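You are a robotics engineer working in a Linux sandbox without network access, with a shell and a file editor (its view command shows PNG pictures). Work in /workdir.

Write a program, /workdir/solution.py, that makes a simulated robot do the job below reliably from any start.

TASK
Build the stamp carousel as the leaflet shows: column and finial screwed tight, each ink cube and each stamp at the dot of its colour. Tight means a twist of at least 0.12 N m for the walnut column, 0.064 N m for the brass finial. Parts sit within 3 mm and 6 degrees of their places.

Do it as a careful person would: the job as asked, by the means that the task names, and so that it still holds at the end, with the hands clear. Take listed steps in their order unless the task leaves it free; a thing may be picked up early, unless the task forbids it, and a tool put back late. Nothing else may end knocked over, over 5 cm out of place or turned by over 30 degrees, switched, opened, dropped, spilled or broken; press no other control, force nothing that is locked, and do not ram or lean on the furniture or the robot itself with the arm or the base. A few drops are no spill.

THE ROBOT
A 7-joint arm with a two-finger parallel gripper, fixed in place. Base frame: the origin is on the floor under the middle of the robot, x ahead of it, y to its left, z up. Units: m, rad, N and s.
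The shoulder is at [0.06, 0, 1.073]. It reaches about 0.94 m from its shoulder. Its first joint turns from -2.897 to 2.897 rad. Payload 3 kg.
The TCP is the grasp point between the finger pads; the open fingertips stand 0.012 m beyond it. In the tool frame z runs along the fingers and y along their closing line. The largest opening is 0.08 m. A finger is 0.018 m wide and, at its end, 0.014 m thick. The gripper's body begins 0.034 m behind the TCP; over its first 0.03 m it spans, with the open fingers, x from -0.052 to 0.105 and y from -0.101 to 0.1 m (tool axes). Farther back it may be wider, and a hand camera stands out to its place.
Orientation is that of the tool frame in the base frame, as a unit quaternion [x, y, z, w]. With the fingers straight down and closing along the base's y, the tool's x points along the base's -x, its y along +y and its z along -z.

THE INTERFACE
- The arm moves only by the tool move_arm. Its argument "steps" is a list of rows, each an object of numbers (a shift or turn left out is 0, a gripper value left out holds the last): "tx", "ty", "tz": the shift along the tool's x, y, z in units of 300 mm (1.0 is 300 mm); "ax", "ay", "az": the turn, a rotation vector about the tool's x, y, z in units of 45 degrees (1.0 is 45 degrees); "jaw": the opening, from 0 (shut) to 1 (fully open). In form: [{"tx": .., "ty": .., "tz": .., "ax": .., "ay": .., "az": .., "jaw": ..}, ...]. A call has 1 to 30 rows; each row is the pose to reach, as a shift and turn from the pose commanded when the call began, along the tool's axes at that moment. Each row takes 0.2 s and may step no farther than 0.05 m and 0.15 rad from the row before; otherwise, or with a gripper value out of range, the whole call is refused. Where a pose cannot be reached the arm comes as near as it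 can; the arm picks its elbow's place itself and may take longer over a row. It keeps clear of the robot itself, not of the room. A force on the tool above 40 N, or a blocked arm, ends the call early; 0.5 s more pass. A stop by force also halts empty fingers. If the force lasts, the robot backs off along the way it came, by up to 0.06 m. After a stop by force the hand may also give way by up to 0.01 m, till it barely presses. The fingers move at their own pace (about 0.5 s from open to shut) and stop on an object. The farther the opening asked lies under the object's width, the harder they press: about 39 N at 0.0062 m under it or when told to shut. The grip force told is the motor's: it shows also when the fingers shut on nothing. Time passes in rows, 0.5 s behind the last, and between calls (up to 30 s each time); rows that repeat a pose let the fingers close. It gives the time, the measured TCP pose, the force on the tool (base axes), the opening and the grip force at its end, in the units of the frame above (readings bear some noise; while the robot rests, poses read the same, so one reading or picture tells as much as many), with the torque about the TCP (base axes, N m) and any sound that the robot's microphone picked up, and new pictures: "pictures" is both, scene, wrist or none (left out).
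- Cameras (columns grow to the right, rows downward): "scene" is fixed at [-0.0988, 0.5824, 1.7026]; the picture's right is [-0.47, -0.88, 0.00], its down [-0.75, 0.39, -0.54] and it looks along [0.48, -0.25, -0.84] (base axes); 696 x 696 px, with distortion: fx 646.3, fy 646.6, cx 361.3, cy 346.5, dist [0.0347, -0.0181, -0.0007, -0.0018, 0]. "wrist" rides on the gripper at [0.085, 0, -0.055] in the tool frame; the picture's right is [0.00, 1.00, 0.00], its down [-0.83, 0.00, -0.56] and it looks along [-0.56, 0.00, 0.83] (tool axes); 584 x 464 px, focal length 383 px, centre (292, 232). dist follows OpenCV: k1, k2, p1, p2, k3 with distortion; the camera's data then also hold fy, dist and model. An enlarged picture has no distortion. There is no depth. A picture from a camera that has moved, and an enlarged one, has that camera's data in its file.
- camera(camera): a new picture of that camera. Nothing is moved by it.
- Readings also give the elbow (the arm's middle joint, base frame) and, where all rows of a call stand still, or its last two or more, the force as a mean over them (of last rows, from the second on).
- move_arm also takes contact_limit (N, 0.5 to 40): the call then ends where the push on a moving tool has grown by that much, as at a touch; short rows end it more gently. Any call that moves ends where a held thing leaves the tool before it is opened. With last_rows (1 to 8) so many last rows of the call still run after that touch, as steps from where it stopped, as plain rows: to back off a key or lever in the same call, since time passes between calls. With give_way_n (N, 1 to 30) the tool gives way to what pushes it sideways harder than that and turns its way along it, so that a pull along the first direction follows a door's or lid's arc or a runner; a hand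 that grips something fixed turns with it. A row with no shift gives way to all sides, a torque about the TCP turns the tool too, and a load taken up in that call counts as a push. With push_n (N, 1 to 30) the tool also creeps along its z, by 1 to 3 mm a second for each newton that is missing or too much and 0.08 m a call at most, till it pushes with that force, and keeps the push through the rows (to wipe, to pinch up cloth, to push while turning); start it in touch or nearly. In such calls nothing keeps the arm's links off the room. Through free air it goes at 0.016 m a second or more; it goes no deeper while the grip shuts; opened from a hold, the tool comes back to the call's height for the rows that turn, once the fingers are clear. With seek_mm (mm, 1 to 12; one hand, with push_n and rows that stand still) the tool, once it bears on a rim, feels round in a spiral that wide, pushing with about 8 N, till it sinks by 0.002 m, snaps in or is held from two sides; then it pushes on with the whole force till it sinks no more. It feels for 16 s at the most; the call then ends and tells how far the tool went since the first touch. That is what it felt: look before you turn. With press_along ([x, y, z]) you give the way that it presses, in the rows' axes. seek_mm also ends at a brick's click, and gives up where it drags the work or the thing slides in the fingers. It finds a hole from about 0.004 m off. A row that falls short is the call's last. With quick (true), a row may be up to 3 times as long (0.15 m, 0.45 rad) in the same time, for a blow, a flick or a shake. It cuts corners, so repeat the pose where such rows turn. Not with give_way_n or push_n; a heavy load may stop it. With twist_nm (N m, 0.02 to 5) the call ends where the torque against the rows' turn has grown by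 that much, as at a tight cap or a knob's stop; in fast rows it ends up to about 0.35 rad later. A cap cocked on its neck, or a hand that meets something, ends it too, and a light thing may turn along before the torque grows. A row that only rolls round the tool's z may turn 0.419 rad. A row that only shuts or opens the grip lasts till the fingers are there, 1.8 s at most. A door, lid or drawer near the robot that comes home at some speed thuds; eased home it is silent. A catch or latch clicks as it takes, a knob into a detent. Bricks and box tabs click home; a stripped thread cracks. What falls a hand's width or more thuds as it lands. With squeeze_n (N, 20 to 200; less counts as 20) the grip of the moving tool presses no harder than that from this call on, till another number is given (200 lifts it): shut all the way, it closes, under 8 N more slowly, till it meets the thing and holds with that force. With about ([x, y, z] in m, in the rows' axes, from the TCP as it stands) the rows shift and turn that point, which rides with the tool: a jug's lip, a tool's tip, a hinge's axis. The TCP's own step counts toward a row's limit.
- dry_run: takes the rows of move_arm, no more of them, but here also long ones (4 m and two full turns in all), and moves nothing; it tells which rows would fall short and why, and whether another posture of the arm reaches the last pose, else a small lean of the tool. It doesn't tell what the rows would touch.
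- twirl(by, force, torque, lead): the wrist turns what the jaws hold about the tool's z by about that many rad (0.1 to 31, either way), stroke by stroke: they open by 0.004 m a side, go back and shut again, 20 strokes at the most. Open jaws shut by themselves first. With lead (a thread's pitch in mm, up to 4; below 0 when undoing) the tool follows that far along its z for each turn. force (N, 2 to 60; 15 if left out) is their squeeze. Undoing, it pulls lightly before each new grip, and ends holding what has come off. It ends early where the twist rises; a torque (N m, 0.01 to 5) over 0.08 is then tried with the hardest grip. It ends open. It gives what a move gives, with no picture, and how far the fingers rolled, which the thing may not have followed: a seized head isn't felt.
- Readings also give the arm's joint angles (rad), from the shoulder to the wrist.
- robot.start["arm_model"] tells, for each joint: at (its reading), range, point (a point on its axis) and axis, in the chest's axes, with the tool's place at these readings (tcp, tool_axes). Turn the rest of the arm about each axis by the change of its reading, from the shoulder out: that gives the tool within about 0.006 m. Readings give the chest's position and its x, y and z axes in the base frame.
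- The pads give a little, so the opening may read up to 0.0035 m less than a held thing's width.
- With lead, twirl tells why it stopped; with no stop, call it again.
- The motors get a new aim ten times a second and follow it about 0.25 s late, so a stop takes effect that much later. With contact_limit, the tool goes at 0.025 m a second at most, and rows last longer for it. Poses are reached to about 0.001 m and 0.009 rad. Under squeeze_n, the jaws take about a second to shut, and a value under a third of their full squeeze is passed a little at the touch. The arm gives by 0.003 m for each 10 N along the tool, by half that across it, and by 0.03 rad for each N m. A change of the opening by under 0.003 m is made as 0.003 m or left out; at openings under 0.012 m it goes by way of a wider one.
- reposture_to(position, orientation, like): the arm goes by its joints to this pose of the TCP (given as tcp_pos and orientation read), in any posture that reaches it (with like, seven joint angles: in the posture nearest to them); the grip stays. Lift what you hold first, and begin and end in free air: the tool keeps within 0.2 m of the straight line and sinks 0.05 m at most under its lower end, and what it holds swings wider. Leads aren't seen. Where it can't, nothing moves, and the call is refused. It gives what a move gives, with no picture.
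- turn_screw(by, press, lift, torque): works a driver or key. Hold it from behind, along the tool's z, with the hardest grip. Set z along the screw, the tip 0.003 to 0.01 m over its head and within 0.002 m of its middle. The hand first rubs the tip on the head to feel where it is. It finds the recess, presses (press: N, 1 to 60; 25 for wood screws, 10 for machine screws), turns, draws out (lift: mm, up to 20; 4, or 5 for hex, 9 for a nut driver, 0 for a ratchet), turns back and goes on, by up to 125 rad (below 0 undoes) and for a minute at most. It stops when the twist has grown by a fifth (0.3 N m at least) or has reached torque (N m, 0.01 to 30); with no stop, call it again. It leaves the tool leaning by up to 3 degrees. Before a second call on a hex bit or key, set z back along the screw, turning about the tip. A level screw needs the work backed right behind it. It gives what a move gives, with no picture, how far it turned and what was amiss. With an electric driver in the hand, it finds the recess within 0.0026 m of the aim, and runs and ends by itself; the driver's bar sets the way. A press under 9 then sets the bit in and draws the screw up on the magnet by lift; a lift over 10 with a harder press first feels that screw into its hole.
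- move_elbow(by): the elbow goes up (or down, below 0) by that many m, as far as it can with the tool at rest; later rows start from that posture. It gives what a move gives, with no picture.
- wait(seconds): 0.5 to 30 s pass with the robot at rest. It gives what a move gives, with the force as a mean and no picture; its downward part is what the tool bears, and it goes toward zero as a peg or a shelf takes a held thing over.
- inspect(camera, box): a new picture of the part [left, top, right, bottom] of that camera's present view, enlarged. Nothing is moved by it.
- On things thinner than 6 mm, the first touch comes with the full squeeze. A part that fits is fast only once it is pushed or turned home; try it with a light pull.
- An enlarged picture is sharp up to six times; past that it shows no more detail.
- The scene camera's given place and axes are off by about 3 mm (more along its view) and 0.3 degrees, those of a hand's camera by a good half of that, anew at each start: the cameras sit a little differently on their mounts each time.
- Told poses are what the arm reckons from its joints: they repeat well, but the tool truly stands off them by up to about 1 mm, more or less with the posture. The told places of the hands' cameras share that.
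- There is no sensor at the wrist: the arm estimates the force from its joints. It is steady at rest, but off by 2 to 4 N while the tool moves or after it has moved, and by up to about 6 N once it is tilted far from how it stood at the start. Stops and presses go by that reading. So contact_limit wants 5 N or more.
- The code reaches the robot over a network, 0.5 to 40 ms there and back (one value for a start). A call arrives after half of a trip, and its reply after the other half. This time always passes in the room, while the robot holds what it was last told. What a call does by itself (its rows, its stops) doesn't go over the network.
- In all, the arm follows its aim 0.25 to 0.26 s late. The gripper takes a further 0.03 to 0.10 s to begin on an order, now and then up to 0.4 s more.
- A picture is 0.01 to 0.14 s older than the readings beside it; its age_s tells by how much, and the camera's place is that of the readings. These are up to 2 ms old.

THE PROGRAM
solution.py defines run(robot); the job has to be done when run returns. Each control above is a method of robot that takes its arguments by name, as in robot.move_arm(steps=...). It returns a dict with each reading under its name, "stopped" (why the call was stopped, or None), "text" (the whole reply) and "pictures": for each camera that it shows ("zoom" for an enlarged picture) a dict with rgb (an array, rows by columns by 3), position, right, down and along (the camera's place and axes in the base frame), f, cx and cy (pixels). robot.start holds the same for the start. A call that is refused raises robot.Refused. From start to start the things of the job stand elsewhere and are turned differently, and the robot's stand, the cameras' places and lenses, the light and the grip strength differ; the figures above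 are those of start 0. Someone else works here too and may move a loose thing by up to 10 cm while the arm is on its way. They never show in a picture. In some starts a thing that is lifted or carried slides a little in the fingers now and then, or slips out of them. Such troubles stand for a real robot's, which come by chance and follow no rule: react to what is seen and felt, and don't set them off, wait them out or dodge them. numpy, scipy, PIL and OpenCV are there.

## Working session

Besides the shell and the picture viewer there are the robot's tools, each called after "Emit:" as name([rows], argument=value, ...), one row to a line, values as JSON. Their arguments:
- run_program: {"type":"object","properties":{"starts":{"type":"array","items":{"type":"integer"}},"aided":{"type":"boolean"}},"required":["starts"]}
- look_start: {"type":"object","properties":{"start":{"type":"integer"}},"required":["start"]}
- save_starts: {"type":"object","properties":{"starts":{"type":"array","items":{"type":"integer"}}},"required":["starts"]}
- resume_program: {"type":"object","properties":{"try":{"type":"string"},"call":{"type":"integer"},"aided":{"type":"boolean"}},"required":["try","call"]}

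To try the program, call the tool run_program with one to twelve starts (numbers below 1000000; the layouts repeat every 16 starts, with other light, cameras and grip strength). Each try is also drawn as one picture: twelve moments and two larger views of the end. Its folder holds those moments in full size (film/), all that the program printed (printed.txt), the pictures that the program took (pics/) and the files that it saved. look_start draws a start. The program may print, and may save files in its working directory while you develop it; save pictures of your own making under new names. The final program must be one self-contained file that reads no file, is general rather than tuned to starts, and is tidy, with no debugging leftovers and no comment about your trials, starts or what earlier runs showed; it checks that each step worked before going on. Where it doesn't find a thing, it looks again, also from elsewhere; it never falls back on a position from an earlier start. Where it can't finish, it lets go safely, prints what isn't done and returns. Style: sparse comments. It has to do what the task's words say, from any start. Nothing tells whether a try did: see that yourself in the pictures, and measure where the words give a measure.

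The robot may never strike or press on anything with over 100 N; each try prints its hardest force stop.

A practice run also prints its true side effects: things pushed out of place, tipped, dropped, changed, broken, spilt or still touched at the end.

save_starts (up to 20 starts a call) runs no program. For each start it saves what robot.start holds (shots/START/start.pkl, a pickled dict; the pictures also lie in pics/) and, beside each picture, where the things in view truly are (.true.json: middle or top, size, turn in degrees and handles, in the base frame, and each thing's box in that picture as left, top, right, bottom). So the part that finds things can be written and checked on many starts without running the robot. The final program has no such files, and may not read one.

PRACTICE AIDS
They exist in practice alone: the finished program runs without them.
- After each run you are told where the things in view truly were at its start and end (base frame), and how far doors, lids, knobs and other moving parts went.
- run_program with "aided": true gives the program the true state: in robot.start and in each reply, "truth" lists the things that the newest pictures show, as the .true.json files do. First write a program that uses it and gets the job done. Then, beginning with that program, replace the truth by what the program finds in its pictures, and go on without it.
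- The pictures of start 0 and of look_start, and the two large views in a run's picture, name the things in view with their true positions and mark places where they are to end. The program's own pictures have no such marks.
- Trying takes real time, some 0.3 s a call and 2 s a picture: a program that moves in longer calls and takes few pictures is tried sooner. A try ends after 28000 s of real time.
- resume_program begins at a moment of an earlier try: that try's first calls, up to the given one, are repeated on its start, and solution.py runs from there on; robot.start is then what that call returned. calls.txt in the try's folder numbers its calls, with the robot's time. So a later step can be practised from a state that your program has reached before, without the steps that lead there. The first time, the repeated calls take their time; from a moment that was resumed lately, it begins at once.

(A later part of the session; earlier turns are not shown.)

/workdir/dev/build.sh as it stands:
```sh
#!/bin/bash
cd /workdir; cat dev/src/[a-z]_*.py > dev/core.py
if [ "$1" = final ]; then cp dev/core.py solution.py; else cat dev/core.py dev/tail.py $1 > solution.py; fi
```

View /tmp/own_48072b.png

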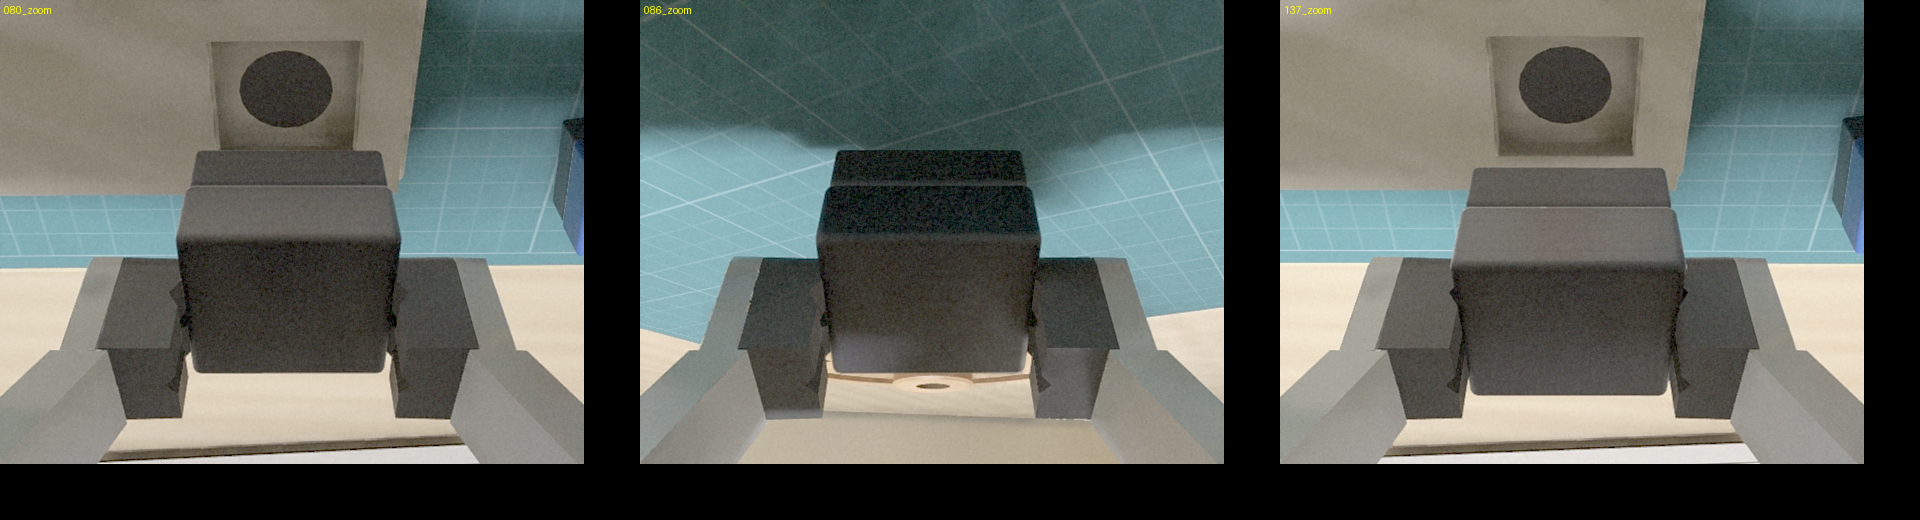

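```bash
cd /workdir && cat dev/tail.py | head -120; ls dev/src; cat dev/rp.py | head -60; cat dev/ed.py; cat dev/sum.sh; cat /tmp/m/m.py | head -60
```

```text
# ================================================================ DEV ONLY
import time as _time, pickle as _pickle, traceback as _tb
np.set_printoptions(precision=1, suppress=True, linewidth=200)
_LOG = open("log.txt", "w", buffering=1)
_S = {"job": None, "truth": {}, "n": 0, "clock": 0, "last": None, "dump": []}
def _log(*a): print("%4d %6.1f" % (_S["n"], _S["clock"]), *a, file=_LOG)
def _tru(part):
    for n, t in _S["truth"].items():
        if n.split()[-1] == part.kind and (part.colour is None or n.split()[0] == part.colour): return t
def _desc(part, pose):
    if pose is None: return "None"
    m = pose.place(part.shape.middle); t = _tru(part)
    s = "%s t%.1f y%.1f" % (m * 1e3, np.degrees(pose.tilt), np.degrees(pose.yaw))
    return s + (" ERR %s tt%s" % ((m - t["centre"]) * 1e3, t["tilt"]) if t else "")
class _Robot:
    def __init__(s, r): s._r = r; s.start = r.start; s.Refused = r.Refused; s.take(r.start)
    def take(s, r):
        _S["clock"] = r.get("clock", _S["clock"])
        if r.get("truth"): _S["truth"].update({t["name"]: t for t in r["truth"]})
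    def __getattr__(s, n):
        def f(**k):
            try: r = getattr(s._r, n)(**k)
            except s._r.Refused as e: _log("REFUSED", n, e); raise
            _S["n"] += 1; s.take(r)
            if n == "dry_run":
                if "would fall short" in r: _log("    DRY", r["text"][:150])
                return r
            for p in (r.get("pictures") or {}).values(): p["call"] = _S["n"]
            std = ("clock", "tcp_pos", "orientation", "contact_force", "torque", "opening", "gripper_force", "joint angles", "elbow", "chest", "stops so far", "mean force", "truth", "pic", "joints allow", "hardest")
            ex = [l.replace("the force on the tool changed by as much as was asked", "TOUCH").split("; the commanded")[0][:170] for l in r["text"].split("\n") if l and not l.startswith(std)] if n not in ("camera", "inspect") else []
            if ex or n in ("reposture_to", "move_elbow"): _log("   ", n, np.array(r["tcp_pos"]) * 1e3, "F", r["contact_force"], "op", r["opening"], ex, "q", np.round(r["joint angles"], 1))
            return r
        return f
def _wrap(cls, name, post=None, pre=None):
    f = getattr(cls, name)
    def g(self, *a, **k):
        if pre: pre(self, *a, **k)
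        r = f(self, *a, **k)
        if post: post(self, r, *a, **k)
        return r
    setattr(cls, name, g)
def _draw(tag, part, pose, views, others):
    ims = []
    for v in views[:3]:
        im = v.picture["rgb"].copy()
        if pose is not None:
            for x, y in v.project(outline(v, part.shape, pose, others)[0]): cv2.circle(im, (int(x * 8), int(y * 8)), 5, (255, 0, 255), -1, cv2.LINE_AA, 3)
        ims.append(cv2.resize(im, (584, 464)))
    cv2.imwrite("v%04d_%s_%s.jpg" % (_S["n"], tag, part.name.replace(" ", "_")), np.hstack(ims)[..., ::-1])
def _pp(p): return p and (p.p, p.R)
def _state(kind, part, views):
    j = _S["job"]; b = j.bench
    e = dict(kind=kind, n=_S["n"], part=part.name, board=_pp(b.board), shoulder=b.shoulder, parts={p.name: (_pp(p.pose), p.placed) for p in b.parts + [b.peg, b.leaflet]},
             cams={c.name: (c.gains, _pp(c.correction)) for c in (j.wrist, j.scene)}, truth=dict(_S["truth"]), tool=_pp(j.arm.pose), in_hand=_pp(j.in_hand),
             views=[dict({k: x for k, x in v.picture.items() if k != "rgb"}, cam=v.camera.name, fingers=v.fingers and (v.fingers[0], _pp(v.fingers[1]))) for v in views])
    with open("dump.pkl", "ab") as f: _pickle.dump(e, f)
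_wrap(Job, "__init__", post=lambda s, r, *a: _S.update(job=s))
_wrap(Bench, "accept", pre=lambda s, part, found, *a: (_log("  see", part.name, "e%.2f c%.2f" % found[:2], _desc(part, found[2])), _S.update(last=found[2])))
_wrap(Bench, "remeasure", pre=lambda s, part, views: _state("rem", part, views), post=lambda s, r, part, views, **k: _draw("rem" if r else "REMFAIL", part, _S["last"] or part.pose, views, s.others(part, s.peg)))
_wrap(Bench, "search", pre=lambda s, part, views, *a: _state("search", part, views), post=lambda s, r, part, views, *a: (_S["n"] > 40 or not r) and _draw("search" if r else "SEARCHFAIL", part, _S["last"], views, s.others(part, s.peg)))
_wrap(Worker, "look", post=lambda s, r, *a, **k: (_S.update(view=r), _S.pop("loading", 0) and _state("load", s.held, [r])))
_wrap(Worker, "measure_load", pre=lambda s: _S.update(ih=s.in_hand, loading=1), post=lambda s, r: (_log("  load", s.held.name, "e%.2f" % edge_match(s.held.shape, s.held.pose, _S["view"], [])[0], "d", (s.in_hand.p - _S["ih"].p) * 1e3, "rot", np.degrees(turn_vector(s.in_hand.R @ _S["ih"].R.T)), "p", s.in_hand.p * 1e3, _desc(s.held, s.held.pose).partition("ERR")[2]), _draw("load", s.held, s.held.pose, [_S["view"]], [])))
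_wrap(Worker, "close_on", pre=lambda s, part, g: _log(" take", part.name, g.style[0], np.degrees(g.style[1:3]), "aside", g.style[-1], "lean %.0f" % np.degrees(g.lean)), post=lambda s, r, *a: _log("  opening", s.arm.opening, s.arm.grip))
_wrap(Worker, "lower", post=lambda s, r, *a, **k: _log("  lowered to %.1f" % (r * 1e3)))
_wrap(Worker, "put_aside", pre=lambda s, rest: _log(" put_aside", rest))
_wrap(Worker, "find", pre=lambda s, part: _log(" FIND", part.name))
_wrap(Worker, "unwind", pre=lambda s, g: _log(" UNWIND", s.arm.joints))
_wrap(Worker, "make_room", pre=lambda s, part, m: _log(" MAKE_ROOM", part.name))
_wrap(Worker, "calibrate", post=lambda s, r: _log(" mount", s.wrist.correction.p * 1e3, turn_vector(s.wrist.correction.R) * 1e3, _desc(s.bench.foot, s.bench.foot.pose)))
_wrap(Job, "is_home", post=lambda s, r, part, leeway=1: leeway < 3 and part.pose and _log("  home?", r, part.name, s.bench.home(part).local(part.pose.p) * 1e3))
_wrap(Job, "catch_thread", post=lambda s, r: _log("  caught", r))
_wrap(Job, "attempt", pre=lambda s, step, *a, **k: _log("STEP", step.__name__, *[getattr(p, "name", p) for p in a]))
_init = Trouble.__init__
def _ti(s, *a): _log("TROUBLE", *a); _init(s, *a)
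Trouble.__init__ = _ti
_run = run
def run(robot):
    t = _time.process_time()
    try: _run(_Robot(robot))
    except Exception: _log(_tb.format_exc()); raise
    _log("END cpu %.0f" % (_time.process_time() - t))
a_geometry.py
b_arm.py
c_vision.py
d_bench.py
e_plan.py
f_worker.py
g_job.py
import sys,time,pickle,glob; sys.path[:0]=['/workdir/dev']
from core import *; from mont import *
from PIL import Image
np.set_printoptions(precision=1,suppress=True,linewidth=160)
def P(x): return x and Pose(*x)
def entries(run,kind=None,part=None,ns=None):
    with open(f'/workdir/runs/{run}/dump.pkl','rb') as f:
        while True:
            try: e=pickle.load(f)
            except EOFError: return
            if (kind is None or e['kind'] in kind) and (part is None or part in e['part']) and (ns is None or e['n'] in ns): e['run']=run; yield e
import functools
@functools.cache
def files(run):
    calls=[int(l.split()[0]) for l in open(f'/workdir/runs/{run}/calls.txt') if l.split()[-1] in('camera','inspect')]
    fs=sorted(glob.glob(f'/workdir/runs/{run}/pics/*.png'),key=lambda f:int(f.split('/')[-1].split('_')[0]))[2:]
    assert len(fs)==len(calls),(len(fs),len(calls))
    return dict(zip(calls,fs))
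def load(e):
    B=Bench(e['shoulder']); B.board=P(e['board'])
    for p in B.parts+[B.peg,B.leaflet]:
        if p.name in e['parts']: p.pose,p.placed=P(e['parts'][p.name][0]),e['parts'][p.name][1]
    cams={}
    for n,(g,c) in e['cams'].items(): cams[n]=Camera(n,None); cams[n].gains=g; cams[n].correction=P(c)
    V=[]
    for v in e['views']:
        f=files(e['run'])[v['call']]
        V.append(View(dict(v,rgb=np.array(Image.open(f).convert('RGB'))),cams[v['cam']],v['fingers'] and (v['fingers'][0],P(v['fingers'][1]))))
    return B,next(p for p in B.parts if p.name==e['part']),V
def tru(T,part):
    for n,t in T.items():
        if n.split()[-1]==part.kind and (part.colour is None or n.split()[0]==part.colour): return t
def err(e,part,pose=None):
    t=tru(e['truth'],part); return t and ((pose or part.pose).place(part.shape.middle)-t['centre'])*1e3
def draw(view,items,others=(),k=1):
    im=cv2.resize(view.picture['rgb'],None,fx=k,fy=k,interpolation=cv2.INTER_CUBIC).copy()
    for shape,pose in items:
        Q,_,_=outline(view,shape,pose,others)
        for x,y in (view.project(Q)+.5)*k-.5: cv2.circle(im,(int(round(x*8)),int(round(y*8))),6,(255,0,255),-1,cv2.LINE_AA,3)
    return im
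def ims(run,names,cols=2,size=(584,464)):
    out=[]
    for n in names:
        im=np.array(Image.open(glob.glob(f'/workdir/runs/{run}/v{n}*')[0]))
        out+=[im[:,i:i+584] for i in range(0,im.shape[1],584)]
    mont(out,cols,size,path='/workdir/dev/t.jpg')
if __name__=='__main__': ims(sys.argv[1],sys.argv[3:],int(sys.argv[2]),(584,464) if int(sys.argv[2])<3 else (420,334))
def sub(path, old, new, count=1):
    p = '/workdir/dev/' + path
    s = open(p).read()
    assert s.count(old) >= 1, (path, old)
    assert count != 1 or s.count(old) == 1, (path, old, s.count(old))
    open(p, 'w').write(s.replace(old, new))
#!/bin/bash
cd /workdir; for d in runs/$1_start*; do f=$d/log.txt; echo ${d#runs/} dry $(grep -c DRY $f) unw $(grep -c UNWIND $f) low $(grep -c lowered $f) find $(grep -c FIND $f) fail $(ls $d | grep -c FAIL) homeF $(grep -c 'home? False' $f) tr $(grep -c TROUBLE $f) $(tail -1 $f); done
import numpy as np
# foot(x,y,yaw) | cubes red,green,blue,black (x,y,yaw) | wheel(x,y,yaw) | pink orange yellow green blue purple
D={
20000:"454 251 -87|nan nan nan 413 205 -86 500 210 4 495 298 -177|454 251 -88|395 250 426 198 485 200 514 254 484 303 423 302",
21009:"482 342 -44|419 341 -44 482 280 -135 544 342 -134 481 404 -134|482 342 -56|432 309 486 282 536 316 531 376 479 402 429 370",
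22018:"276 546 0|231 502 0 320 501 -90 319 589 -90 231 591 -90|276 546 -5|271 487 325 513 330 573 281 607 225 581 221 522",
23027:"134 617 0|90 572 0 179 573 180 178 661 -90 90 660 0|134 617 -19|116 561 173 571 192 627 154 675 93 662 75 605",
24036:"241 510 0|197 467 -90 285 467 0 284 554 -91 197 555 179|241 511 -43|201 468 260 454 302 496 281 555 223 569 185 525",
25045:"311 581 0|267 537 -90 355 536 -180 355 625 90 267 626 180|311 581 -8|303 523 358 543 367 604 319 641 264 618 255 560",
26054:"276 616 0|232 572 0 319 572 -180 319 660 89 232 660 0|275 616 -9|266 557 323 579 330 638 285 675 229 655 220 597",
27063:"135 617 0|91 573 -90 179 573 89 179 661 -90 91 661 179|135 617 -46|93 576 150 560 192 602 179 658 122 675 79 635",
28072:"240 581 0|196 537 -90 284 537 0 285 624 -90 197 625 -91|240 581 -16|223 525 283 539 298 597 255 639 198 624 182 567",
29081:"170 510 0|125 466 -1 214 466 89 213 553 -90 126 554 180|170 510 -8|161 450 217 472 225 533 178 569 123 548 115 487",
30090:"276 546 0|232 502 -90 321 502 90 320 589 -90 233 590 -1|276 546 -4|272 486 327 513 330 572 281 606 227 579 223 519",
31099:"311 582 0|267 538 -180 355 538 90 355 625 -89 268 625 -90|311 582 11|322 524 369 564 356 622 300 641 254 601 266 543",
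32108:"241 581 0|197 537 -1 285 537 -1 285 625 -90 197 625 -90|241 581 -17|223 526 282 538 300 596 258 637 200 625 184 569",
33117:"170 581 0|125 537 0 213 537 -90 213 625 -90 125 625 -90|170 582 -33|136 530 197 529 230 578 203 632 143 636 109 586",
34126:"134 475 0|90 432 1 178 431 90 178 519 -90 91 519 0|134 475 -5|129 415 183 442 189 502 139 535 85 509 79 450",
35135:"546 -64 -90|502 -20 90 502 -108 180 590 -108 180 590 -20 90|546 -64 -97|488 -56 507 -113 569 -120 606 -72 584 -16 524 -10"}
A=[]
for s,t in D.items():
    f,c,w,st=[np.array(x.split(),float) for x in t.split('|')]
    c=c.reshape(4,3); st=st.reshape(6,2)
    z=((c[:,0]-f[0])+1j*(c[:,1]-f[1]))*np.exp(-1j*np.radians(f[2]))
    ce=abs(z-np.array([-44-44j,44-44j,44+44j,-44+44j])); cy=abs((c[:,2]-f[2]+45)%90-45)
    ang=np.radians(w[2]+90-60*np.array([3,2,1,0,5,4]))
    e=((st[:,0]-w[0])+1j*(st[:,1]-w[1]))*np.exp(-1j*ang)-60
    A.append(e)
    print(s,'cube %.1f mm %.0f deg'%(np.nanmax(ce),np.nanmax(cy)),'stamp max %.1f'%abs(e).max(),'radial',np.round(e.real,1),'tang',np.round(e.imag,1))
A=np.array(A); print(A.real.mean(),A.real.std(),A.imag.mean(),A.imag.std())
```

```bash
cd /workdir && dev/build.sh && cmp dev/core.py dev/final_v2.py && echo same-core
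```

```text
same-core
```

Emit:
run_program(starts=[48072])

```text
start 48072: the program ran to its end; ended at 1380 s after 796 calls; force stops 0; side effects: none; picture: runs/030_start48072/film.png
truly, at the start (base frame, m): carousel foot middle [0.24, 0.581, 0.764], turned 0.0 degrees; red ink cube middle [0.105, 0.586, 0.759], turned 8.0 degrees; green ink cube middle [0.039, 0.42, 0.755], turned 59.0 degrees; blue ink cube middle [0.105, 0.656, 0.759], turned 8.0 degrees; black ink cube middle [0.105, 0.511, 0.759], turned -6.0 degrees; notched wheel middle [-0.112, 0.606, 0.759], turned 60.0 degrees; pink flower stamp middle [0.55, 0.646, 0.781], turned 0.0 degrees; orange flower stamp middle [0.455, 0.491, 0.781], turned 0.0 degrees; yellow flower stamp middle [0.518, 0.59, 0.781], turned -107.0 degrees; green flower stamp middle [0.527, 0.45, 0.781], turned -33.0 degrees; blue flower stamp middle [0.487, 0.678, 0.781], turned -30.0 degrees; purple flower stamp middle [0.448, 0.595, 0.781], turned -143.0 degrees; walnut column middle [0.375, 0.641, 0.811], turned 0.0 degrees; brass finial middle [0.397, 0.537, 0.759], turned -62.0 degrees; teal craft board middle [0.24, 0.571, 0.751], turned 0.0 degrees
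truly, at the end (base frame, m): carousel foot middle [0.24, 0.581, 0.764], turned 0.0 degrees; red ink cube middle [0.196, 0.537, 0.771], turned 0.0 degrees; green ink cube middle [0.284, 0.537, 0.771], turned 90.0 degrees; blue ink cube middle [0.284, 0.624, 0.771], turned -90.0 degrees; black ink cube middle [0.196, 0.625, 0.771], turned -90.0 degrees; notched wheel middle [0.24, 0.581, 0.872], turned -6.0 degrees; pink flower stamp middle [0.234, 0.522, 0.853], turned -6.0 degrees; orange flower stamp middle [0.289, 0.546, 0.853], turned 56.0 degrees; yellow flower stamp middle [0.295, 0.606, 0.853], turned 9.0 degrees; green flower stamp middle [0.247, 0.641, 0.853], turned 143.0 degrees; blue flower stamp middle [0.192, 0.616, 0.853], turned -152.0 degrees; purple flower stamp middle [0.185, 0.558, 0.853], turned 135.0 degrees; walnut column middle [0.24, 0.581, 0.829], turned 52.0 degrees; brass finial middle [0.24, 0.581, 0.893], turned -83.0 degrees; teal craft board middle [0.24, 0.571, 0.751], turned 0.0 degrees
The carousel is built.
```

```bash
cd /workdir && cat > solution.py <<'E'
def run(robot):
    print(robot.start["text"])
E
```

```text
(no output)
```

Emit:
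resume_program(try="029_start48072", call=75)

```text
start 48072: the program ran to its end; ended at 99 s after 0 calls; force stops 0; side effects: ink black is still touched; picture: runs/031_start48072/film.png
truly, at the start (base frame, m): carousel foot middle [0.24, 0.581, 0.764], turned 0.0 degrees; red ink cube middle [0.105, 0.586, 0.759], turned 8.0 degrees; green ink cube middle [0.039, 0.42, 0.755], turned 59.0 degrees; blue ink cube middle [0.105, 0.656, 0.759], turned 8.0 degrees; black ink cube middle [0.105, 0.511, 0.759], turned -6.0 degrees; notched wheel middle [-0.112, 0.606, 0.759], turned 60.0 degrees; pink flower stamp middle [0.55, 0.646, 0.781], turned 0.0 degrees; orange flower stamp middle [0.455, 0.491, 0.781], turned 0.0 degrees; yellow flower stamp middle [0.518, 0.59, 0.781], turned -107.0 degrees; green flower stamp middle [0.527, 0.45, 0.781], turned -33.0 degrees; blue flower stamp middle [0.487, 0.678, 0.781], turned -30.0 degrees; purple flower stamp middle [0.448, 0.595, 0.781], turned -143.0 degrees; walnut column middle [0.375, 0.641, 0.811], turned 0.0 degrees; brass finial middle [0.397, 0.537, 0.759], turned -62.0 degrees; teal craft board middle [0.24, 0.571, 0.751], turned 0.0 degrees
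truly, at the end (base frame, m): carousel foot middle [0.24, 0.581, 0.764], turned 0.0 degrees; red ink cube middle [0.105, 0.586, 0.759], turned 8.0 degrees; green ink cube middle [0.039, 0.42, 0.755], turned 59.0 degrees; blue ink cube middle [0.105, 0.656, 0.759], turned 8.0 degrees; black ink cube middle [0.023, 0.531, 0.764], turned -30.0 degrees; notched wheel middle [-0.112, 0.606, 0.759], turned 60.0 degrees; pink flower stamp middle [0.55, 0.646, 0.781], turned 0.0 degrees; orange flower stamp middle [0.455, 0.491, 0.781], turned 0.0 degrees; yellow flower stamp middle [0.518, 0.59, 0.781], turned -107.0 degrees; green flower stamp middle [0.527, 0.45, 0.781], turned -33.0 degrees; blue flower stamp middle [0.487, 0.678, 0.781], turned -30.0 degrees; purple flower stamp middle [0.448, 0.595, 0.781], turned -143.0 degrees; walnut column middle [0.375, 0.641, 0.811], turned 0.0 degrees; brass finial middle [0.397, 0.537, 0.759], turned -62.0 degrees; teal craft board middle [0.24, 0.571, 0.751], turned 0.0 degrees
clock: 99.5
tcp_pos: [0.0269, 0.5281, 0.7789]
orientation: [0.949, -0.253, -0.179, -0.048]
contact_force: [-1.2, -0.2, 0.0]
torque: [0.13, 0.03, 0.09]
opening: 0.0312
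gripper_force: 28.6
joint angles: [0.693, 0.733, 0.733, 2.332, -0.642, 0.168, -0.726]
elbow: [0.223, 0.2061, 1.2671]
joints allow a turn about the tool's z of: [4.014, -3.316]
chest position: [0.0, 0.0, 1.073]
chest axes: [[1.0, 0.0, 0.0], [0.0, 1.0, 0.0], [0.0, 0.0, 1.0]]
stopped in row 3: the force on the tool changed by as much as was asked; the commanded pose now lies on the row's line, as far along as the tool got
```

Emit:
resume_program(try="029_start48072", call=77)

```text
start 48072: the program ran to its end; ended at 102 s after 0 calls; force stops 0; side effects: none; picture: runs/032_start48072/film.png
truly, at the start (base frame, m): carousel foot middle [0.24, 0.581, 0.764], turned 0.0 degrees; red ink cube middle [0.105, 0.586, 0.759], turned 8.0 degrees; green ink cube middle [0.039, 0.42, 0.755], turned 59.0 degrees; blue ink cube middle [0.105, 0.656, 0.759], turned 8.0 degrees; black ink cube middle [0.105, 0.511, 0.759], turned -6.0 degrees; notched wheel middle [-0.112, 0.606, 0.759], turned 60.0 degrees; pink flower stamp middle [0.55, 0.646, 0.781], turned 0.0 degrees; orange flower stamp middle [0.455, 0.491, 0.781], turned 0.0 degrees; yellow flower stamp middle [0.518, 0.59, 0.781], turned -107.0 degrees; green flower stamp middle [0.527, 0.45, 0.781], turned -33.0 degrees; blue flower stamp middle [0.487, 0.678, 0.781], turned -30.0 degrees; purple flower stamp middle [0.448, 0.595, 0.781], turned -143.0 degrees; walnut column middle [0.375, 0.641, 0.811], turned 0.0 degrees; brass finial middle [0.397, 0.537, 0.759], turned -62.0 degrees; teal craft board middle [0.24, 0.571, 0.751], turned 0.0 degrees
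truly, at the end (base frame, m): carousel foot middle [0.24, 0.581, 0.764], turned 0.0 degrees; red ink cube middle [0.105, 0.586, 0.759], turned 8.0 degrees; green ink cube middle [0.039, 0.42, 0.755], turned 59.0 degrees; blue ink cube middle [0.105, 0.656, 0.759], turned 8.0 degrees; black ink cube middle [0.018, 0.533, 0.759], turned -30.0 degrees; notched wheel middle [-0.112, 0.606, 0.759], turned 60.0 degrees; pink flower stamp middle [0.55, 0.646, 0.781], turned 0.0 degrees; orange flower stamp middle [0.455, 0.491, 0.781], turned 0.0 degrees; yellow flower stamp middle [0.518, 0.59, 0.781], turned -107.0 degrees; green flower stamp middle [0.527, 0.45, 0.781], turned -33.0 degrees; blue flower stamp middle [0.487, 0.678, 0.781], turned -30.0 degrees; purple flower stamp middle [0.448, 0.595, 0.781], turned -143.0 degrees; walnut column middle [0.375, 0.641, 0.811], turned 0.0 degrees; brass finial middle [0.397, 0.537, 0.759], turned -62.0 degrees; teal craft board middle [0.24, 0.571, 0.751], turned 0.0 degrees
clock: 102.3
tcp_pos: [0.0454, 0.5165, 0.8345]
orientation: [0.949, -0.253, -0.18, -0.048]
contact_force: [0.3, -1.5, -0.3]
mean force: [0.08, -1.58, -0.14]
torque: [0.23, 0.2, -0.24]
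opening: 0.0452
gripper_force: 0.1
joint angles: [0.447, 0.634, 0.963, 2.417, -0.564, 0.274, -0.799]
elbow: [0.2339, 0.158, 1.3001]
joints allow a turn about the tool's z of: [3.84, -3.316]
chest position: [0.0, 0.0, 1.073]
chest axes: [[1.0, 0.0, 0.0], [0.0, 1.0, 0.0], [0.0, 0.0, 1.0]]
```

```bash
cd /workdir && dev/build.sh final && md5sum solution.py
```

```text
26601f679d074ea78561cb8bafc2e523  solution.py
```

```bash
cd /workdir && cat > solution.py <<'E'
def run(robot):
    print(robot.start["text"])
E
awk '{printf "%s:%s(%.1f) ", $1, substr($4,1,4), $2-p; p=$2} NR%14==0{print ""}' runs/029_start48072/calls.txt; grep -rh "stops so far\|hardest" runs/*/printed.txt runs/*/log.txt 2>/dev/null | head
```

```text
1:move(1.0) 2:insp(0.0) 3:insp(0.1) 4:dry_(0.6) 5:move(3.7) 6:move(1.3) 7:came(0.0) 8:dry_(0.1) 9:move(2.5) 10:came(0.0) 11:dry_(0.1) 12:move(2.5) 13:came(0.0) 14:insp(3.8) 
15:dry_(8.9) 16:move(4.2) 17:move(1.5) 18:came(0.0) 19:dry_(0.1) 20:move(0.7) 21:move(3.1) 22:came(0.0) 23:dry_(0.1) 24:move(2.5) 25:move(1.3) 26:came(0.1) 27:dry_(0.0) 28:move(2.6) 
29:move(1.3) 30:came(0.0) 31:dry_(0.1) 32:move(0.7) 33:move(2.9) 34:came(0.0) 35:dry_(0.1) 36:move(0.7) 37:move(3.1) 38:came(0.0) 39:dry_(0.1) 40:move(2.7) 41:move(1.3) 42:came(0.0) 
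43:insp(1.1) 44:move(3.8) 45:dry_(0.1) 46:move(3.5) 47:move(3.3) 48:move(1.5) 49:insp(0.1) 50:dry_(0.0) 51:move(3.0) 52:move(2.7) 53:insp(0.0) 54:move(1.5) 55:dry_(0.0) 56:move(1.3) 
57:move(2.9) 58:move(1.3) 59:move(1.4) 60:move(1.3) 61:move(1.3) 62:move(1.1) 63:move(1.7) 64:dry_(0.1) 65:move(0.9) 66:move(3.7) 67:insp(0.0) 68:dry_(0.6) 69:dry_(0.0) 70:move(2.9) 
71:move(1.5) 72:insp(0.0) 73:dry_(0.6) 74:move(1.3) 75:move(1.2) 76:move(1.1) 77:move(1.7) 78:move(1.1) 79:move(1.9) 80:move(1.2) 81:move(2.5) 82:repo(4.5) 83:dry_(0.0) 84:move(0.7) 
85:move(1.8) 86:came(0.0) 87:dry_(0.1) 88:move(2.5) 89:came(0.0) 90:dry_(0.1) 91:move(2.5) 92:came(0.0) 93:move(7.2) 94:dry_(0.1) 95:move(3.3) 96:move(1.5) 97:insp(0.0) 98:dry_(0.1) 
99:move(2.9) 100:move(2.8) 101:insp(0.0) 102:move(1.3) 103:dry_(0.1) 104:move(1.3) 105:move(3.1) 106:move(1.3) 107:move(1.3) 108:move(1.3) 109:move(1.4) 110:move(1.1) 111:move(1.7) 112:dry_(0.0) 
113:move(1.0) 114:move(2.9) 115:insp(0.0) 116:came(0.5) 117:move(2.2) 118:move(1.3) 119:move(1.4) 120:move(1.3) 121:move(1.3) 122:move(2.3) 123:move(1.1) 124:move(1.9) 125:dry_(0.0) 126:move(0.8) 
127:move(2.9) 128:move(2.7) 129:came(0.0) 130:dry_(0.1) 131:move(2.9) 132:move(2.7) 133:came(0.0) 134:move(1.6) 135:dry_(0.1) 136:move(4.7) 137:move(1.3) 138:insp(0.0) 139:dry_(0.1) 140:move(3.0) 
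141:move(2.7) 142:insp(0.1) 143:move(1.5) 144:dry_(0.0) 145:move(1.3) 146:move(2.9) 147:move(1.3) 148:move(1.3) 149:move(1.4) 150:move(1.3) 151:move(1.1) 152:move(1.7) 153:dry_(0.1) 154:move(0.9) 
155:move(4.1) 156:insp(0.1) 157:came(0.1) 158:move(2.2) 159:move(1.4) 160:move(1.3) 161:move(1.3) 162:move(1.3) 163:move(2.3) 164:move(1.1) 165:move(1.7) 166:dry_(0.1) 167:move(0.7) 168:move(4.4) 
169:move(4.2) 170:came(0.0) 171:dry_(0.1) 172:move(4.3) 173:move(4.2) 174:came(0.0) 175:move(1.5) 176:dry_(0.1) 177:move(4.9) 178:move(4.7) 179:move(1.6) 180:insp(0.0) 181:dry_(0.0) 182:move(3.0) 
183:move(2.7) 184:insp(0.0) 185:move(1.7) 186:dry_(0.0) 187:move(0.8) 188:move(4.3) 189:move(2.9) 190:move(1.3) 191:move(1.3) 192:move(1.3) 193:move(1.4) 194:move(1.1) 195:move(1.7) 196:dry_(0.1) 
197:move(0.9) 198:move(3.1) 199:insp(0.0) 200:came(0.2) 201:move(2.2) 202:move(1.3) 203:move(1.8) 204:move(0.9) 205:move(1.9) 206:dry_(0.3) 207:move(1.1) 208:move(4.5) 209:move(1.7) 210:came(0.0) 
211:dry_(0.1) 212:move(3.0) 213:move(2.8) 214:came(0.0) 215:move(1.5) 216:dry_(0.1) 217:move(4.7) 218:move(1.3) 219:insp(0.0) 220:dry_(0.1) 221:move(2.9) 222:move(2.7) 223:insp(0.1) 224:move(1.4) 
225:dry_(0.1) 226:move(1.3) 227:move(2.9) 228:move(1.3) 229:move(1.3) 230:move(1.4) 231:move(1.3) 232:move(1.1) 233:move(1.7) 234:dry_(0.1) 235:move(0.9) 236:move(1.9) 237:insp(0.0) 238:came(0.2) 
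239:move(2.2) 240:move(1.3) 241:move(1.3) 242:move(1.3) 243:move(1.4) 244:move(2.2) 245:move(1.1) 246:move(1.7) 247:dry_(0.1) 248:move(0.7) 249:move(3.0) 250:move(2.7) 251:came(0.0) 252:dry_(0.1) 
253:move(2.9) 254:move(2.7) 255:came(0.1) 256:dry_(0.4) 257:move(0.9) 258:move(2.9) 259:move(2.7) 260:came(0.0) 261:dry_(0.1) 262:move(2.9) 263:move(2.8) 264:came(0.0) 265:move(2.3) 266:dry_(0.1) 
267:move(0.7) 268:move(4.7) 269:insp(0.0) 270:dry_(0.1) 271:move(3.0) 272:move(2.7) 273:insp(0.0) 274:move(1.8) 275:dry_(0.1) 276:move(1.3) 277:move(2.9) 278:move(1.3) 279:move(1.3) 280:move(1.3) 
281:move(1.4) 282:move(1.1) 283:move(1.7) 284:dry_(0.0) 285:move(1.0) 286:move(2.7) 287:insp(0.0) 288:came(0.2) 289:move(2.1) 290:move(1.3) 291:move(1.3) 292:move(1.3) 293:move(1.3) 294:move(2.4) 
295:move(3.9) 296:move(1.5) 297:move(1.3) 298:move(1.1) 299:move(1.1) 300:dry_(0.1) 301:move(0.7) 302:move(4.5) 303:move(1.6) 304:move(1.3) 305:move(1.3) 306:move(1.3) 307:move(1.3) 308:twir(30.6) 
309:move(0.9) 310:dry_(0.1) 311:move(0.9) 312:move(3.8) 313:move(3.8) 314:move(1.5) 315:twir(30.1) 316:move(1.0) 317:dry_(0.1) 318:move(0.9) 319:move(3.8) 320:move(3.7) 321:move(1.5) 322:move(1.3) 
323:move(1.4) 324:move(1.3) 325:move(1.3) 326:twir(16.6) 327:move(0.9) 328:dry_(0.0) 329:move(0.8) 330:move(4.5) 331:move(1.3) 332:move(1.3) 333:twir(11.1) 334:move(0.9) 335:move(1.9) 336:dry_(0.1) 
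337:move(0.9) 338:move(2.9) 339:move(2.7) 340:came(0.0) 341:dry_(0.1) 342:move(2.9) 343:move(2.7) 344:came(0.0) 345:move(1.7) 346:dry_(0.1) 347:move(2.9) 348:move(2.7) 349:move(1.5) 350:insp(0.0) 
351:dry_(0.1) 352:move(2.9) 353:move(2.7) 354:insp(0.0) 355:move(2.3) 356:dry_(0.0) 357:move(1.3) 358:move(2.9) 359:move(1.3) 360:move(1.2) 361:move(1.7) 362:dry_(0.0) 363:move(1.6) 364:move(3.5) 
365:insp(0.0) 366:move(3.7) 367:move(1.3) 368:move(1.4) 369:move(1.3) 370:move(1.3) 371:move(4.8) 372:move(1.1) 373:move(1.7) 374:dry_(0.1) 375:move(0.7) 376:move(4.6) 377:move(1.4) 378:came(0.0) 
379:dry_(0.1) 380:move(2.9) 381:move(2.7) 382:came(0.0) 383:move(3.7) 384:dry_(0.0) 385:move(1.5) 386:move(1.5) 387:insp(0.1) 388:dry_(0.0) 389:move(0.7) 390:move(2.5) 391:move(1.4) 392:insp(0.0) 
393:move(1.4) 394:dry_(0.1) 395:move(1.3) 396:move(2.9) 397:move(1.3) 398:move(1.3) 399:move(1.3) 400:move(1.4) 401:move(1.1) 402:move(1.7) 403:dry_(0.0) 404:move(1.8) 405:move(2.3) 406:insp(0.0) 
407:came(0.1) 408:move(2.5) 409:move(1.3) 410:move(1.3) 411:move(1.4) 412:move(1.3) 413:move(1.9) 414:move(3.9) 415:move(1.8) 416:move(1.3) 417:move(1.5) 418:move(0.9) 419:dry_(0.1) 420:move(0.7) 
421:move(4.5) 422:move(1.4) 423:move(1.3) 424:move(1.3) 425:move(1.3) 426:move(1.3) 427:twir(38.6) 428:move(1.0) 429:dry_(0.0) 430:move(0.7) 431:move(1.5) 432:move(1.3) 433:move(1.4) 434:move(1.3) 
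435:move(1.3) 436:move(1.3) 437:twir(39.3) 438:move(0.9) 439:dry_(0.1) 440:move(0.7) 441:move(1.5) 442:move(1.3) 443:move(1.3) 444:move(1.4) 445:twir(38.4) 446:move(0.9) 447:dry_(0.0) 448:move(0.7) 
449:move(1.6) 450:move(1.3) 451:move(1.3) 452:move(1.3) 453:move(1.3) 454:move(1.3) 455:twir(25.9) 456:move(1.0) 457:dry_(0.0) 458:move(1.1) 459:move(3.1) 460:move(1.5) 461:move(1.3) 462:move(1.4) 
463:move(1.3) 464:move(1.3) 465:twir(11.3) 466:move(0.9) 467:move(2.0) 468:dry_(0.0) 469:move(0.7) 470:move(3.0) 471:move(2.7) 472:came(0.0) 473:dry_(0.1) 474:move(2.9) 475:move(2.7) 476:came(0.0) 
477:move(2.8) 478:dry_(0.1) 479:move(3.5) 480:move(3.5) 481:move(1.5) 482:insp(0.0) 483:dry_(0.1) 484:move(2.9) 485:move(2.7) 486:insp(0.1) 487:move(1.4) 488:dry_(0.1) 489:move(1.3) 490:move(2.9) 
491:move(1.3) 492:move(1.3) 493:move(1.3) 494:move(1.4) 495:move(1.1) 496:move(1.7) 497:dry_(0.1) 498:move(1.1) 499:move(4.7) 500:insp(0.0) 501:came(0.2) 502:move(1.9) 503:move(1.3) 504:move(1.3) 
505:move(1.3) 506:move(1.4) 507:move(2.7) 508:move(1.3) 509:move(1.3) 510:move(2.7) 511:move(1.1) 512:move(1.9) 513:dry_(0.1) 514:move(0.7) 515:move(2.9) 516:move(2.7) 517:came(0.0) 518:dry_(0.3) 
519:move(0.9) 520:move(4.5) 521:move(1.5) 522:came(0.0) 523:move(2.8) 524:dry_(0.1) 525:move(4.3) 526:move(4.2) 527:move(1.5) 528:insp(0.0) 529:dry_(0.1) 530:move(2.9) 531:move(2.7) 532:insp(0.0) 
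533:move(2.0) 534:dry_(0.0) 535:move(1.3) 536:move(3.1) 537:move(1.3) 538:move(1.3) 539:move(1.2) 540:move(1.7) 541:dry_(0.0) 542:move(1.1) 543:move(3.0) 544:insp(0.0) 545:came(0.1) 546:move(2.1) 
547:move(1.3) 548:move(1.3) 549:move(1.3) 550:move(1.3) 551:move(2.9) 552:move(2.6) 553:move(1.1) 554:move(1.9) 555:dry_(0.1) 556:move(0.7) 557:move(2.9) 558:move(2.7) 559:came(0.0) 560:dry_(0.1) 
561:move(2.9) 562:move(2.7) 563:came(0.1) 564:move(4.7) 565:dry_(0.1) 566:move(3.5) 567:move(3.5) 568:move(1.5) 569:insp(0.0) 570:dry_(0.1) 571:move(2.9) 572:move(2.7) 573:insp(0.0) 574:move(2.8) 
575:dry_(0.1) 576:move(1.3) 577:move(3.1) 578:move(1.1) 579:move(1.7) 580:dry_(0.1) 581:dry_(0.1) 582:move(2.1) 583:move(1.3) 584:insp(0.0) 585:dry_(0.2) 586:move(1.3) 587:move(2.4) 588:move(1.1) 
589:move(1.7) 590:move(1.1) 591:dry_(0.1) 592:move(2.9) 593:move(2.7) 594:insp(0.0) 595:dry_(0.1) 596:move(2.9) 597:move(2.7) 598:insp(0.0) 599:move(1.5) 600:dry_(0.0) 601:move(1.3) 602:move(2.9) 
603:move(1.3) 604:move(1.2) 605:move(1.7) 606:dry_(0.0) 607:move(1.1) 608:move(2.6) 609:insp(0.0) 610:came(0.1) 611:move(2.1) 612:move(1.3) 613:move(1.3) 614:move(1.3) 615:move(1.3) 616:move(2.7) 
617:move(1.3) 618:move(1.3) 619:move(1.4) 620:move(1.3) 621:move(2.4) 622:move(1.1) 623:move(1.9) 624:dry_(0.2) 625:move(1.1) 626:move(4.6) 627:move(1.5) 628:came(0.0) 629:dry_(0.1) 630:move(2.9) 
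631:move(2.7) 632:came(0.0) 633:move(3.5) 634:dry_(0.0) 635:move(4.0) 636:move(1.5) 637:insp(0.0) 638:dry_(0.1) 639:move(3.0) 640:move(2.7) 641:insp(0.0) 642:move(1.5) 643:dry_(0.0) 644:move(1.3) 
645:move(2.9) 646:move(1.4) 647:move(1.1) 648:move(1.7) 649:dry_(0.1) 650:move(1.7) 651:move(2.9) 652:move(1.7) 653:insp(0.1) 654:came(0.1) 655:move(2.2) 656:move(1.3) 657:move(2.7) 658:move(1.3) 
659:move(1.3) 660:move(1.4) 661:move(1.3) 662:move(2.6) 663:move(1.1) 664:move(1.9) 665:move(2.2) 666:repo(5.8) 667:dry_(0.0) 668:move(1.1) 669:move(1.8) 670:came(0.0) 671:dry_(0.0) 672:move(4.4) 
673:move(4.1) 674:came(0.0) 675:move(3.1) 676:dry_(0.0) 677:move(2.6) 678:move(1.5) 679:insp(0.1) 680:dry_(0.0) 681:move(3.0) 682:move(2.7) 683:insp(0.0) 684:move(1.4) 685:dry_(0.0) 686:move(0.7) 
687:move(1.4) 688:move(3.1) 689:move(1.3) 690:move(1.3) 691:move(1.3) 692:move(1.3) 693:move(1.3) 694:move(1.7) 695:dry_(0.2) 696:move(1.3) 697:move(4.2) 698:move(1.6) 699:insp(0.0) 700:came(0.1) 
701:move(2.2) 702:move(1.3) 703:move(1.3) 704:move(1.3) 705:move(2.7) 706:move(1.3) 707:move(1.4) 708:move(1.3) 709:move(1.3) 710:move(2.8) 711:move(1.1) 712:move(1.7) 713:dry_(0.1) 714:move(0.7) 
715:move(4.3) 716:move(4.1) 717:came(0.1) 718:dry_(0.1) 719:move(4.3) 720:move(4.1) 721:came(0.0) 722:move(3.0) 723:dry_(0.1) 724:move(3.3) 725:move(2.2) 726:insp(0.0) 727:dry_(0.1) 728:move(2.9) 
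729:move(2.7) 730:insp(0.0) 731:move(1.4) 732:dry_(0.0) 733:move(1.3) 734:move(3.2) 735:move(1.3) 736:move(1.3) 737:move(1.3) 738:move(1.3) 739:move(1.2) 740:move(1.7) 741:dry_(0.1) 742:move(1.4) 
743:move(3.1) 744:move(3.0) 745:move(1.5) 746:insp(0.0) 747:came(0.2) 748:move(2.2) 749:move(1.3) 750:move(1.3) 751:move(1.3) 752:move(2.7) 753:move(1.3) 754:move(2.7) 755:move(0.9) 756:move(1.9) 
757:dry_(0.1) 758:move(0.7) 759:move(2.9) 760:move(2.7) 761:came(0.0) 762:dry_(0.1) 763:move(2.9) 764:move(2.7) 765:came(0.0) 766:dry_(2.3) 767:move(0.9) 768:move(2.9) 769:move(2.7) 770:came(0.1) 
771:dry_(0.0) 772:move(2.9) 773:move(2.8) 774:came(0.0) 775:dry_(4.2) 776:move(1.0) 777:move(3.7) 778:move(3.5) 779:came(0.0) fine2 239.1 [0.4142 0.4277 0.7741] F [-0.4, 1.0, 0.2] T [-0.06, 0.05, 0.12] op 0.0493 0.2 q [ 0.   -0.66] stopped in row 1: the force on the tool passed its limit at 50 N (the readings are from after the stop); the commanded pose is now the measured one ['stops so far: 2, the hardest at 55 N', 'stopped in row 1: the force on the tool passed its limit at 50 N (the readings are from after the stop); the commanded pose is now the measured one']
grip 240.7 [0.4138 0.4274 0.7746] F [-0.3, 2.4, 1.6] T [-0.21, -0.17, 0.08] op 0.0248 24.8 q [ 0.02 -0.68] None ['mean force: [-0.75, 2.07, 2.19]', 'stops so far: 2, the hardest at 55 N']
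fine2 247.3 [0.2765 0.5459 0.9137] F [1.2, -6.6, 21.7] T [-0.07, 0.04, 0.0] op 0.0245 25.2 q [0.11 0.04] None ['stops so far: 2, the hardest at 55 N']
touch 248.2 [0.2764 0.5468 0.9108] F [3.0, 2.5, 0.0] T [0.13, 0.2, 0.02] op 0.0248 25.6 q [0.11 0.04] stopped in row 1: the force on the tool changed by as much as was asked; the commanded pose now lies on the row's line, as far along as the tool got ['stops so far: 2, the hardest at 55 N', "stopped in row 1: the force on the tool changed by as much as was asked; the commanded pose now lies on the row's line, as far along as the tool got"]
0.06 312.2 [0.2741 0.5471 0.9099] [0.511, 0.86, -0.003, -0.004] [-0.54  2.07] ['stops so far: 2, the hardest at 55 N', 'fingers rolled: 14.835', 'strokes: 6'] fin -48.0 [0.886, 0.907] col 8.0 wheel -125.0 [0.862, 0.882]
0.06 383.2 [0.2755 0.5459 0.9087] [0.514, 0.858, 0.0, -0.003] [-0.55  2.07] ['stops so far: 2, the hardest at 55 N', 'fingers rolled: 15.708', 'strokes: 6'] fin 131.0 [0.884, 0.905] col 8.0 wheel -125.0 [0.862, 0.882]
0.08 429.9 [0.2755 0.5454 0.9082] [0.94, -0.341, -0.006, 0.0] [ 0.16 -1.22] ['stops so far: 2, the hardest at 55 N', 'fingers rolled: 6.754', 'strokes: 5', 'stopped: the twist at the wrist rose to the torque asked for'] fin 92.0 [0.883, 0.904] col 8.0 wheel -125.0 [0.862, 0.882]
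0.1 440.8 [0.2755 0.5454 0.9082] [0.93, -0.368, -0.006, 0.0] [ 0.16 -1.16] ['stops so far: 2, the hardest at 55 N', 'fingers rolled: 0.035', 'strokes: 2', 'stopped: the twist at the wrist rose to the torque asked for'] fin 83.0 [0.883, 0.904] col 8.0 wheel -125.0 [0.862, 0.882]
0.12 452.1 [0.2755 0.5453 0.9083] [0.91, -0.414, -0.006, -0.002] [ 0.15 -1.06] ['stops so far: 2, the hardest at 55 N', 'fingers rolled: 0.035', 'strokes: 2', 'stopped: the twist at the wrist rose to the torque asked for'] fin 84.0 [0.883, 0.904] col 8.0 wheel -125.0 [0.862, 0.882]
0.15 464.0 [0.2754 0.5457 0.9083] [0.845, -0.534, -0.007, -0.003] [ 0.13 -0.79] ['stops so far: 2, the hardest at 55 N', 'fingers rolled: 0.035', 'strokes: 2', 'stopped: the twist at the wrist rose to the torque asked for'] fin 82.0 [0.883, 0.904] col 8.0 wheel -125.0 [0.862, 0.882]
```

Emit:
resume_program(try="029_start48072", call=300)

```text
start 48072: the program ran to its end; ended at 426 s after 0 calls; force stops 1, the hardest at 40 N; side effects: none; picture: runs/033_start48072/film.png
truly, at the start (base frame, m): carousel foot middle [0.24, 0.581, 0.764], turned 0.0 degrees; red ink cube middle [0.105, 0.586, 0.759], turned 8.0 degrees; green ink cube middle [0.039, 0.42, 0.755], turned 59.0 degrees; blue ink cube middle [0.105, 0.656, 0.759], turned 8.0 degrees; black ink cube middle [0.105, 0.511, 0.759], turned -6.0 degrees; notched wheel middle [-0.112, 0.606, 0.759], turned 60.0 degrees; pink flower stamp middle [0.55, 0.646, 0.781], turned 0.0 degrees; orange flower stamp middle [0.455, 0.491, 0.781], turned 0.0 degrees; yellow flower stamp middle [0.518, 0.59, 0.781], turned -107.0 degrees; green flower stamp middle [0.527, 0.45, 0.781], turned -33.0 degrees; blue flower stamp middle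 [0.487, 0.678, 0.781], turned -30.0 degrees; purple flower stamp middle [0.448, 0.595, 0.781], turned -143.0 degrees; walnut column middle [0.375, 0.641, 0.811], turned 0.0 degrees; brass finial middle [0.397, 0.537, 0.759], turned -62.0 degrees; teal craft board middle [0.24, 0.571, 0.751], turned 0.0 degrees
truly, at the end (base frame, m): carousel foot middle [0.24, 0.581, 0.764], turned 0.0 degrees; red ink cube middle [0.196, 0.537, 0.771], turned 1.0 degrees; green ink cube middle [0.284, 0.537, 0.771], turned 90.0 degrees; blue ink cube middle [0.284, 0.625, 0.771], turned -90.0 degrees; black ink cube middle [0.195, 0.625, 0.771], turned -90.0 degrees; notched wheel middle [-0.112, 0.606, 0.759], turned 60.0 degrees; pink flower stamp middle [0.55, 0.646, 0.781], turned 0.0 degrees; orange flower stamp middle [0.455, 0.491, 0.781], turned 0.0 degrees; yellow flower stamp middle [0.518, 0.59, 0.781], turned -107.0 degrees; green flower stamp middle [0.527, 0.45, 0.781], turned -33.0 degrees; blue flower stamp middle [0.487, 0.678, 0.781], turned -30.0 degrees; purple flower stamp middle [0.448, 0.595, 0.781], turned -143.0 degrees; walnut column middle [0.24, 0.581, 0.834], turned -62.0 degrees; brass finial middle [0.397, 0.537, 0.759], turned -62.0 degrees; teal craft board middle [0.24, 0.571, 0.751], turned 0.0 degrees; leaflet middle [0.26, 0.932, 0.873], turned 5.0 degrees
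every row is in reach
```

Emit:
resume_program(try="029_start48072", call=202)

```text
start 48072: the program ran to its end; ended at 290 s after 0 calls; force stops 0; side effects: ink green is still touched; picture: runs/034_start48072/film.png
truly, at the start (base frame, m): carousel foot middle [0.24, 0.581, 0.764], turned 0.0 degrees; red ink cube middle [0.105, 0.586, 0.759], turned 8.0 degrees; green ink cube middle [0.039, 0.42, 0.755], turned 59.0 degrees; blue ink cube middle [0.105, 0.656, 0.759], turned 8.0 degrees; black ink cube middle [0.105, 0.511, 0.759], turned -6.0 degrees; notched wheel middle [-0.112, 0.606, 0.759], turned 60.0 degrees; pink flower stamp middle [0.55, 0.646, 0.781], turned 0.0 degrees; orange flower stamp middle [0.455, 0.491, 0.781], turned 0.0 degrees; yellow flower stamp middle [0.518, 0.59, 0.781], turned -107.0 degrees; green flower stamp middle [0.527, 0.45, 0.781], turned -33.0 degrees; blue flower stamp middle [0.487, 0.678, 0.781], turned -30.0 degrees; purple flower stamp middle [0.448, 0.595, 0.781], turned -143.0 degrees; walnut column middle [0.375, 0.641, 0.811], turned 0.0 degrees; brass finial middle [0.397, 0.537, 0.759], turned -62.0 degrees; teal craft board middle [0.24, 0.571, 0.751], turned 0.0 degrees
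truly, at the end (base frame, m): carousel foot middle [0.24, 0.581, 0.764], turned 0.0 degrees; green ink cube middle [0.283, 0.537, 0.781], turned 90.0 degrees; blue ink cube middle [0.284, 0.625, 0.771], turned -90.0 degrees; black ink cube middle [0.196, 0.625, 0.771], turned -90.0 degrees; notched wheel middle [-0.112, 0.606, 0.759], turned 60.0 degrees; pink flower stamp middle [0.55, 0.646, 0.781], turned 0.0 degrees; orange flower stamp middle [0.455, 0.491, 0.781], turned 0.0 degrees; yellow flower stamp middle [0.518, 0.59, 0.781], turned -107.0 degrees; green flower stamp middle [0.527, 0.45, 0.781], turned -33.0 degrees; blue flower stamp middle [0.487, 0.678, 0.781], turned -30.0 degrees; purple flower stamp middle [0.448, 0.595, 0.781], turned -143.0 degrees; walnut column middle [0.375, 0.641, 0.811], turned 0.0 degrees; brass finial middle [0.397, 0.537, 0.759], turned -62.0 degrees; teal craft board middle [0.24, 0.571, 0.751], turned 0.0 degrees; leaflet middle [0.26, 0.932, 0.873], turned 5.0 degrees
clock: 289.7
tcp_pos: [0.2833, 0.5367, 0.7909]
orientation: [-0.705, 0.71, -0.003, -0.003]
contact_force: [-1.1, -0.8, -1.1]
mean force: [-1.13, -0.84, -1.11]
torque: [0.3, -0.06, 0.2]
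opening: 0.0312
gripper_force: 29.4
joint angles: [0.672, 0.641, 0.487, 2.053, -0.539, 0.583, -0.026]
elbow: [0.2299, 0.184, 1.2831]
joints allow a turn about the tool's z of: [3.142, -4.014]
chest position: [0.0, 0.0, 1.073]
chest axes: [[1.0, 0.0, 0.0], [0.0, 1.0, 0.0], [0.0, 0.0, 1.0]]
```

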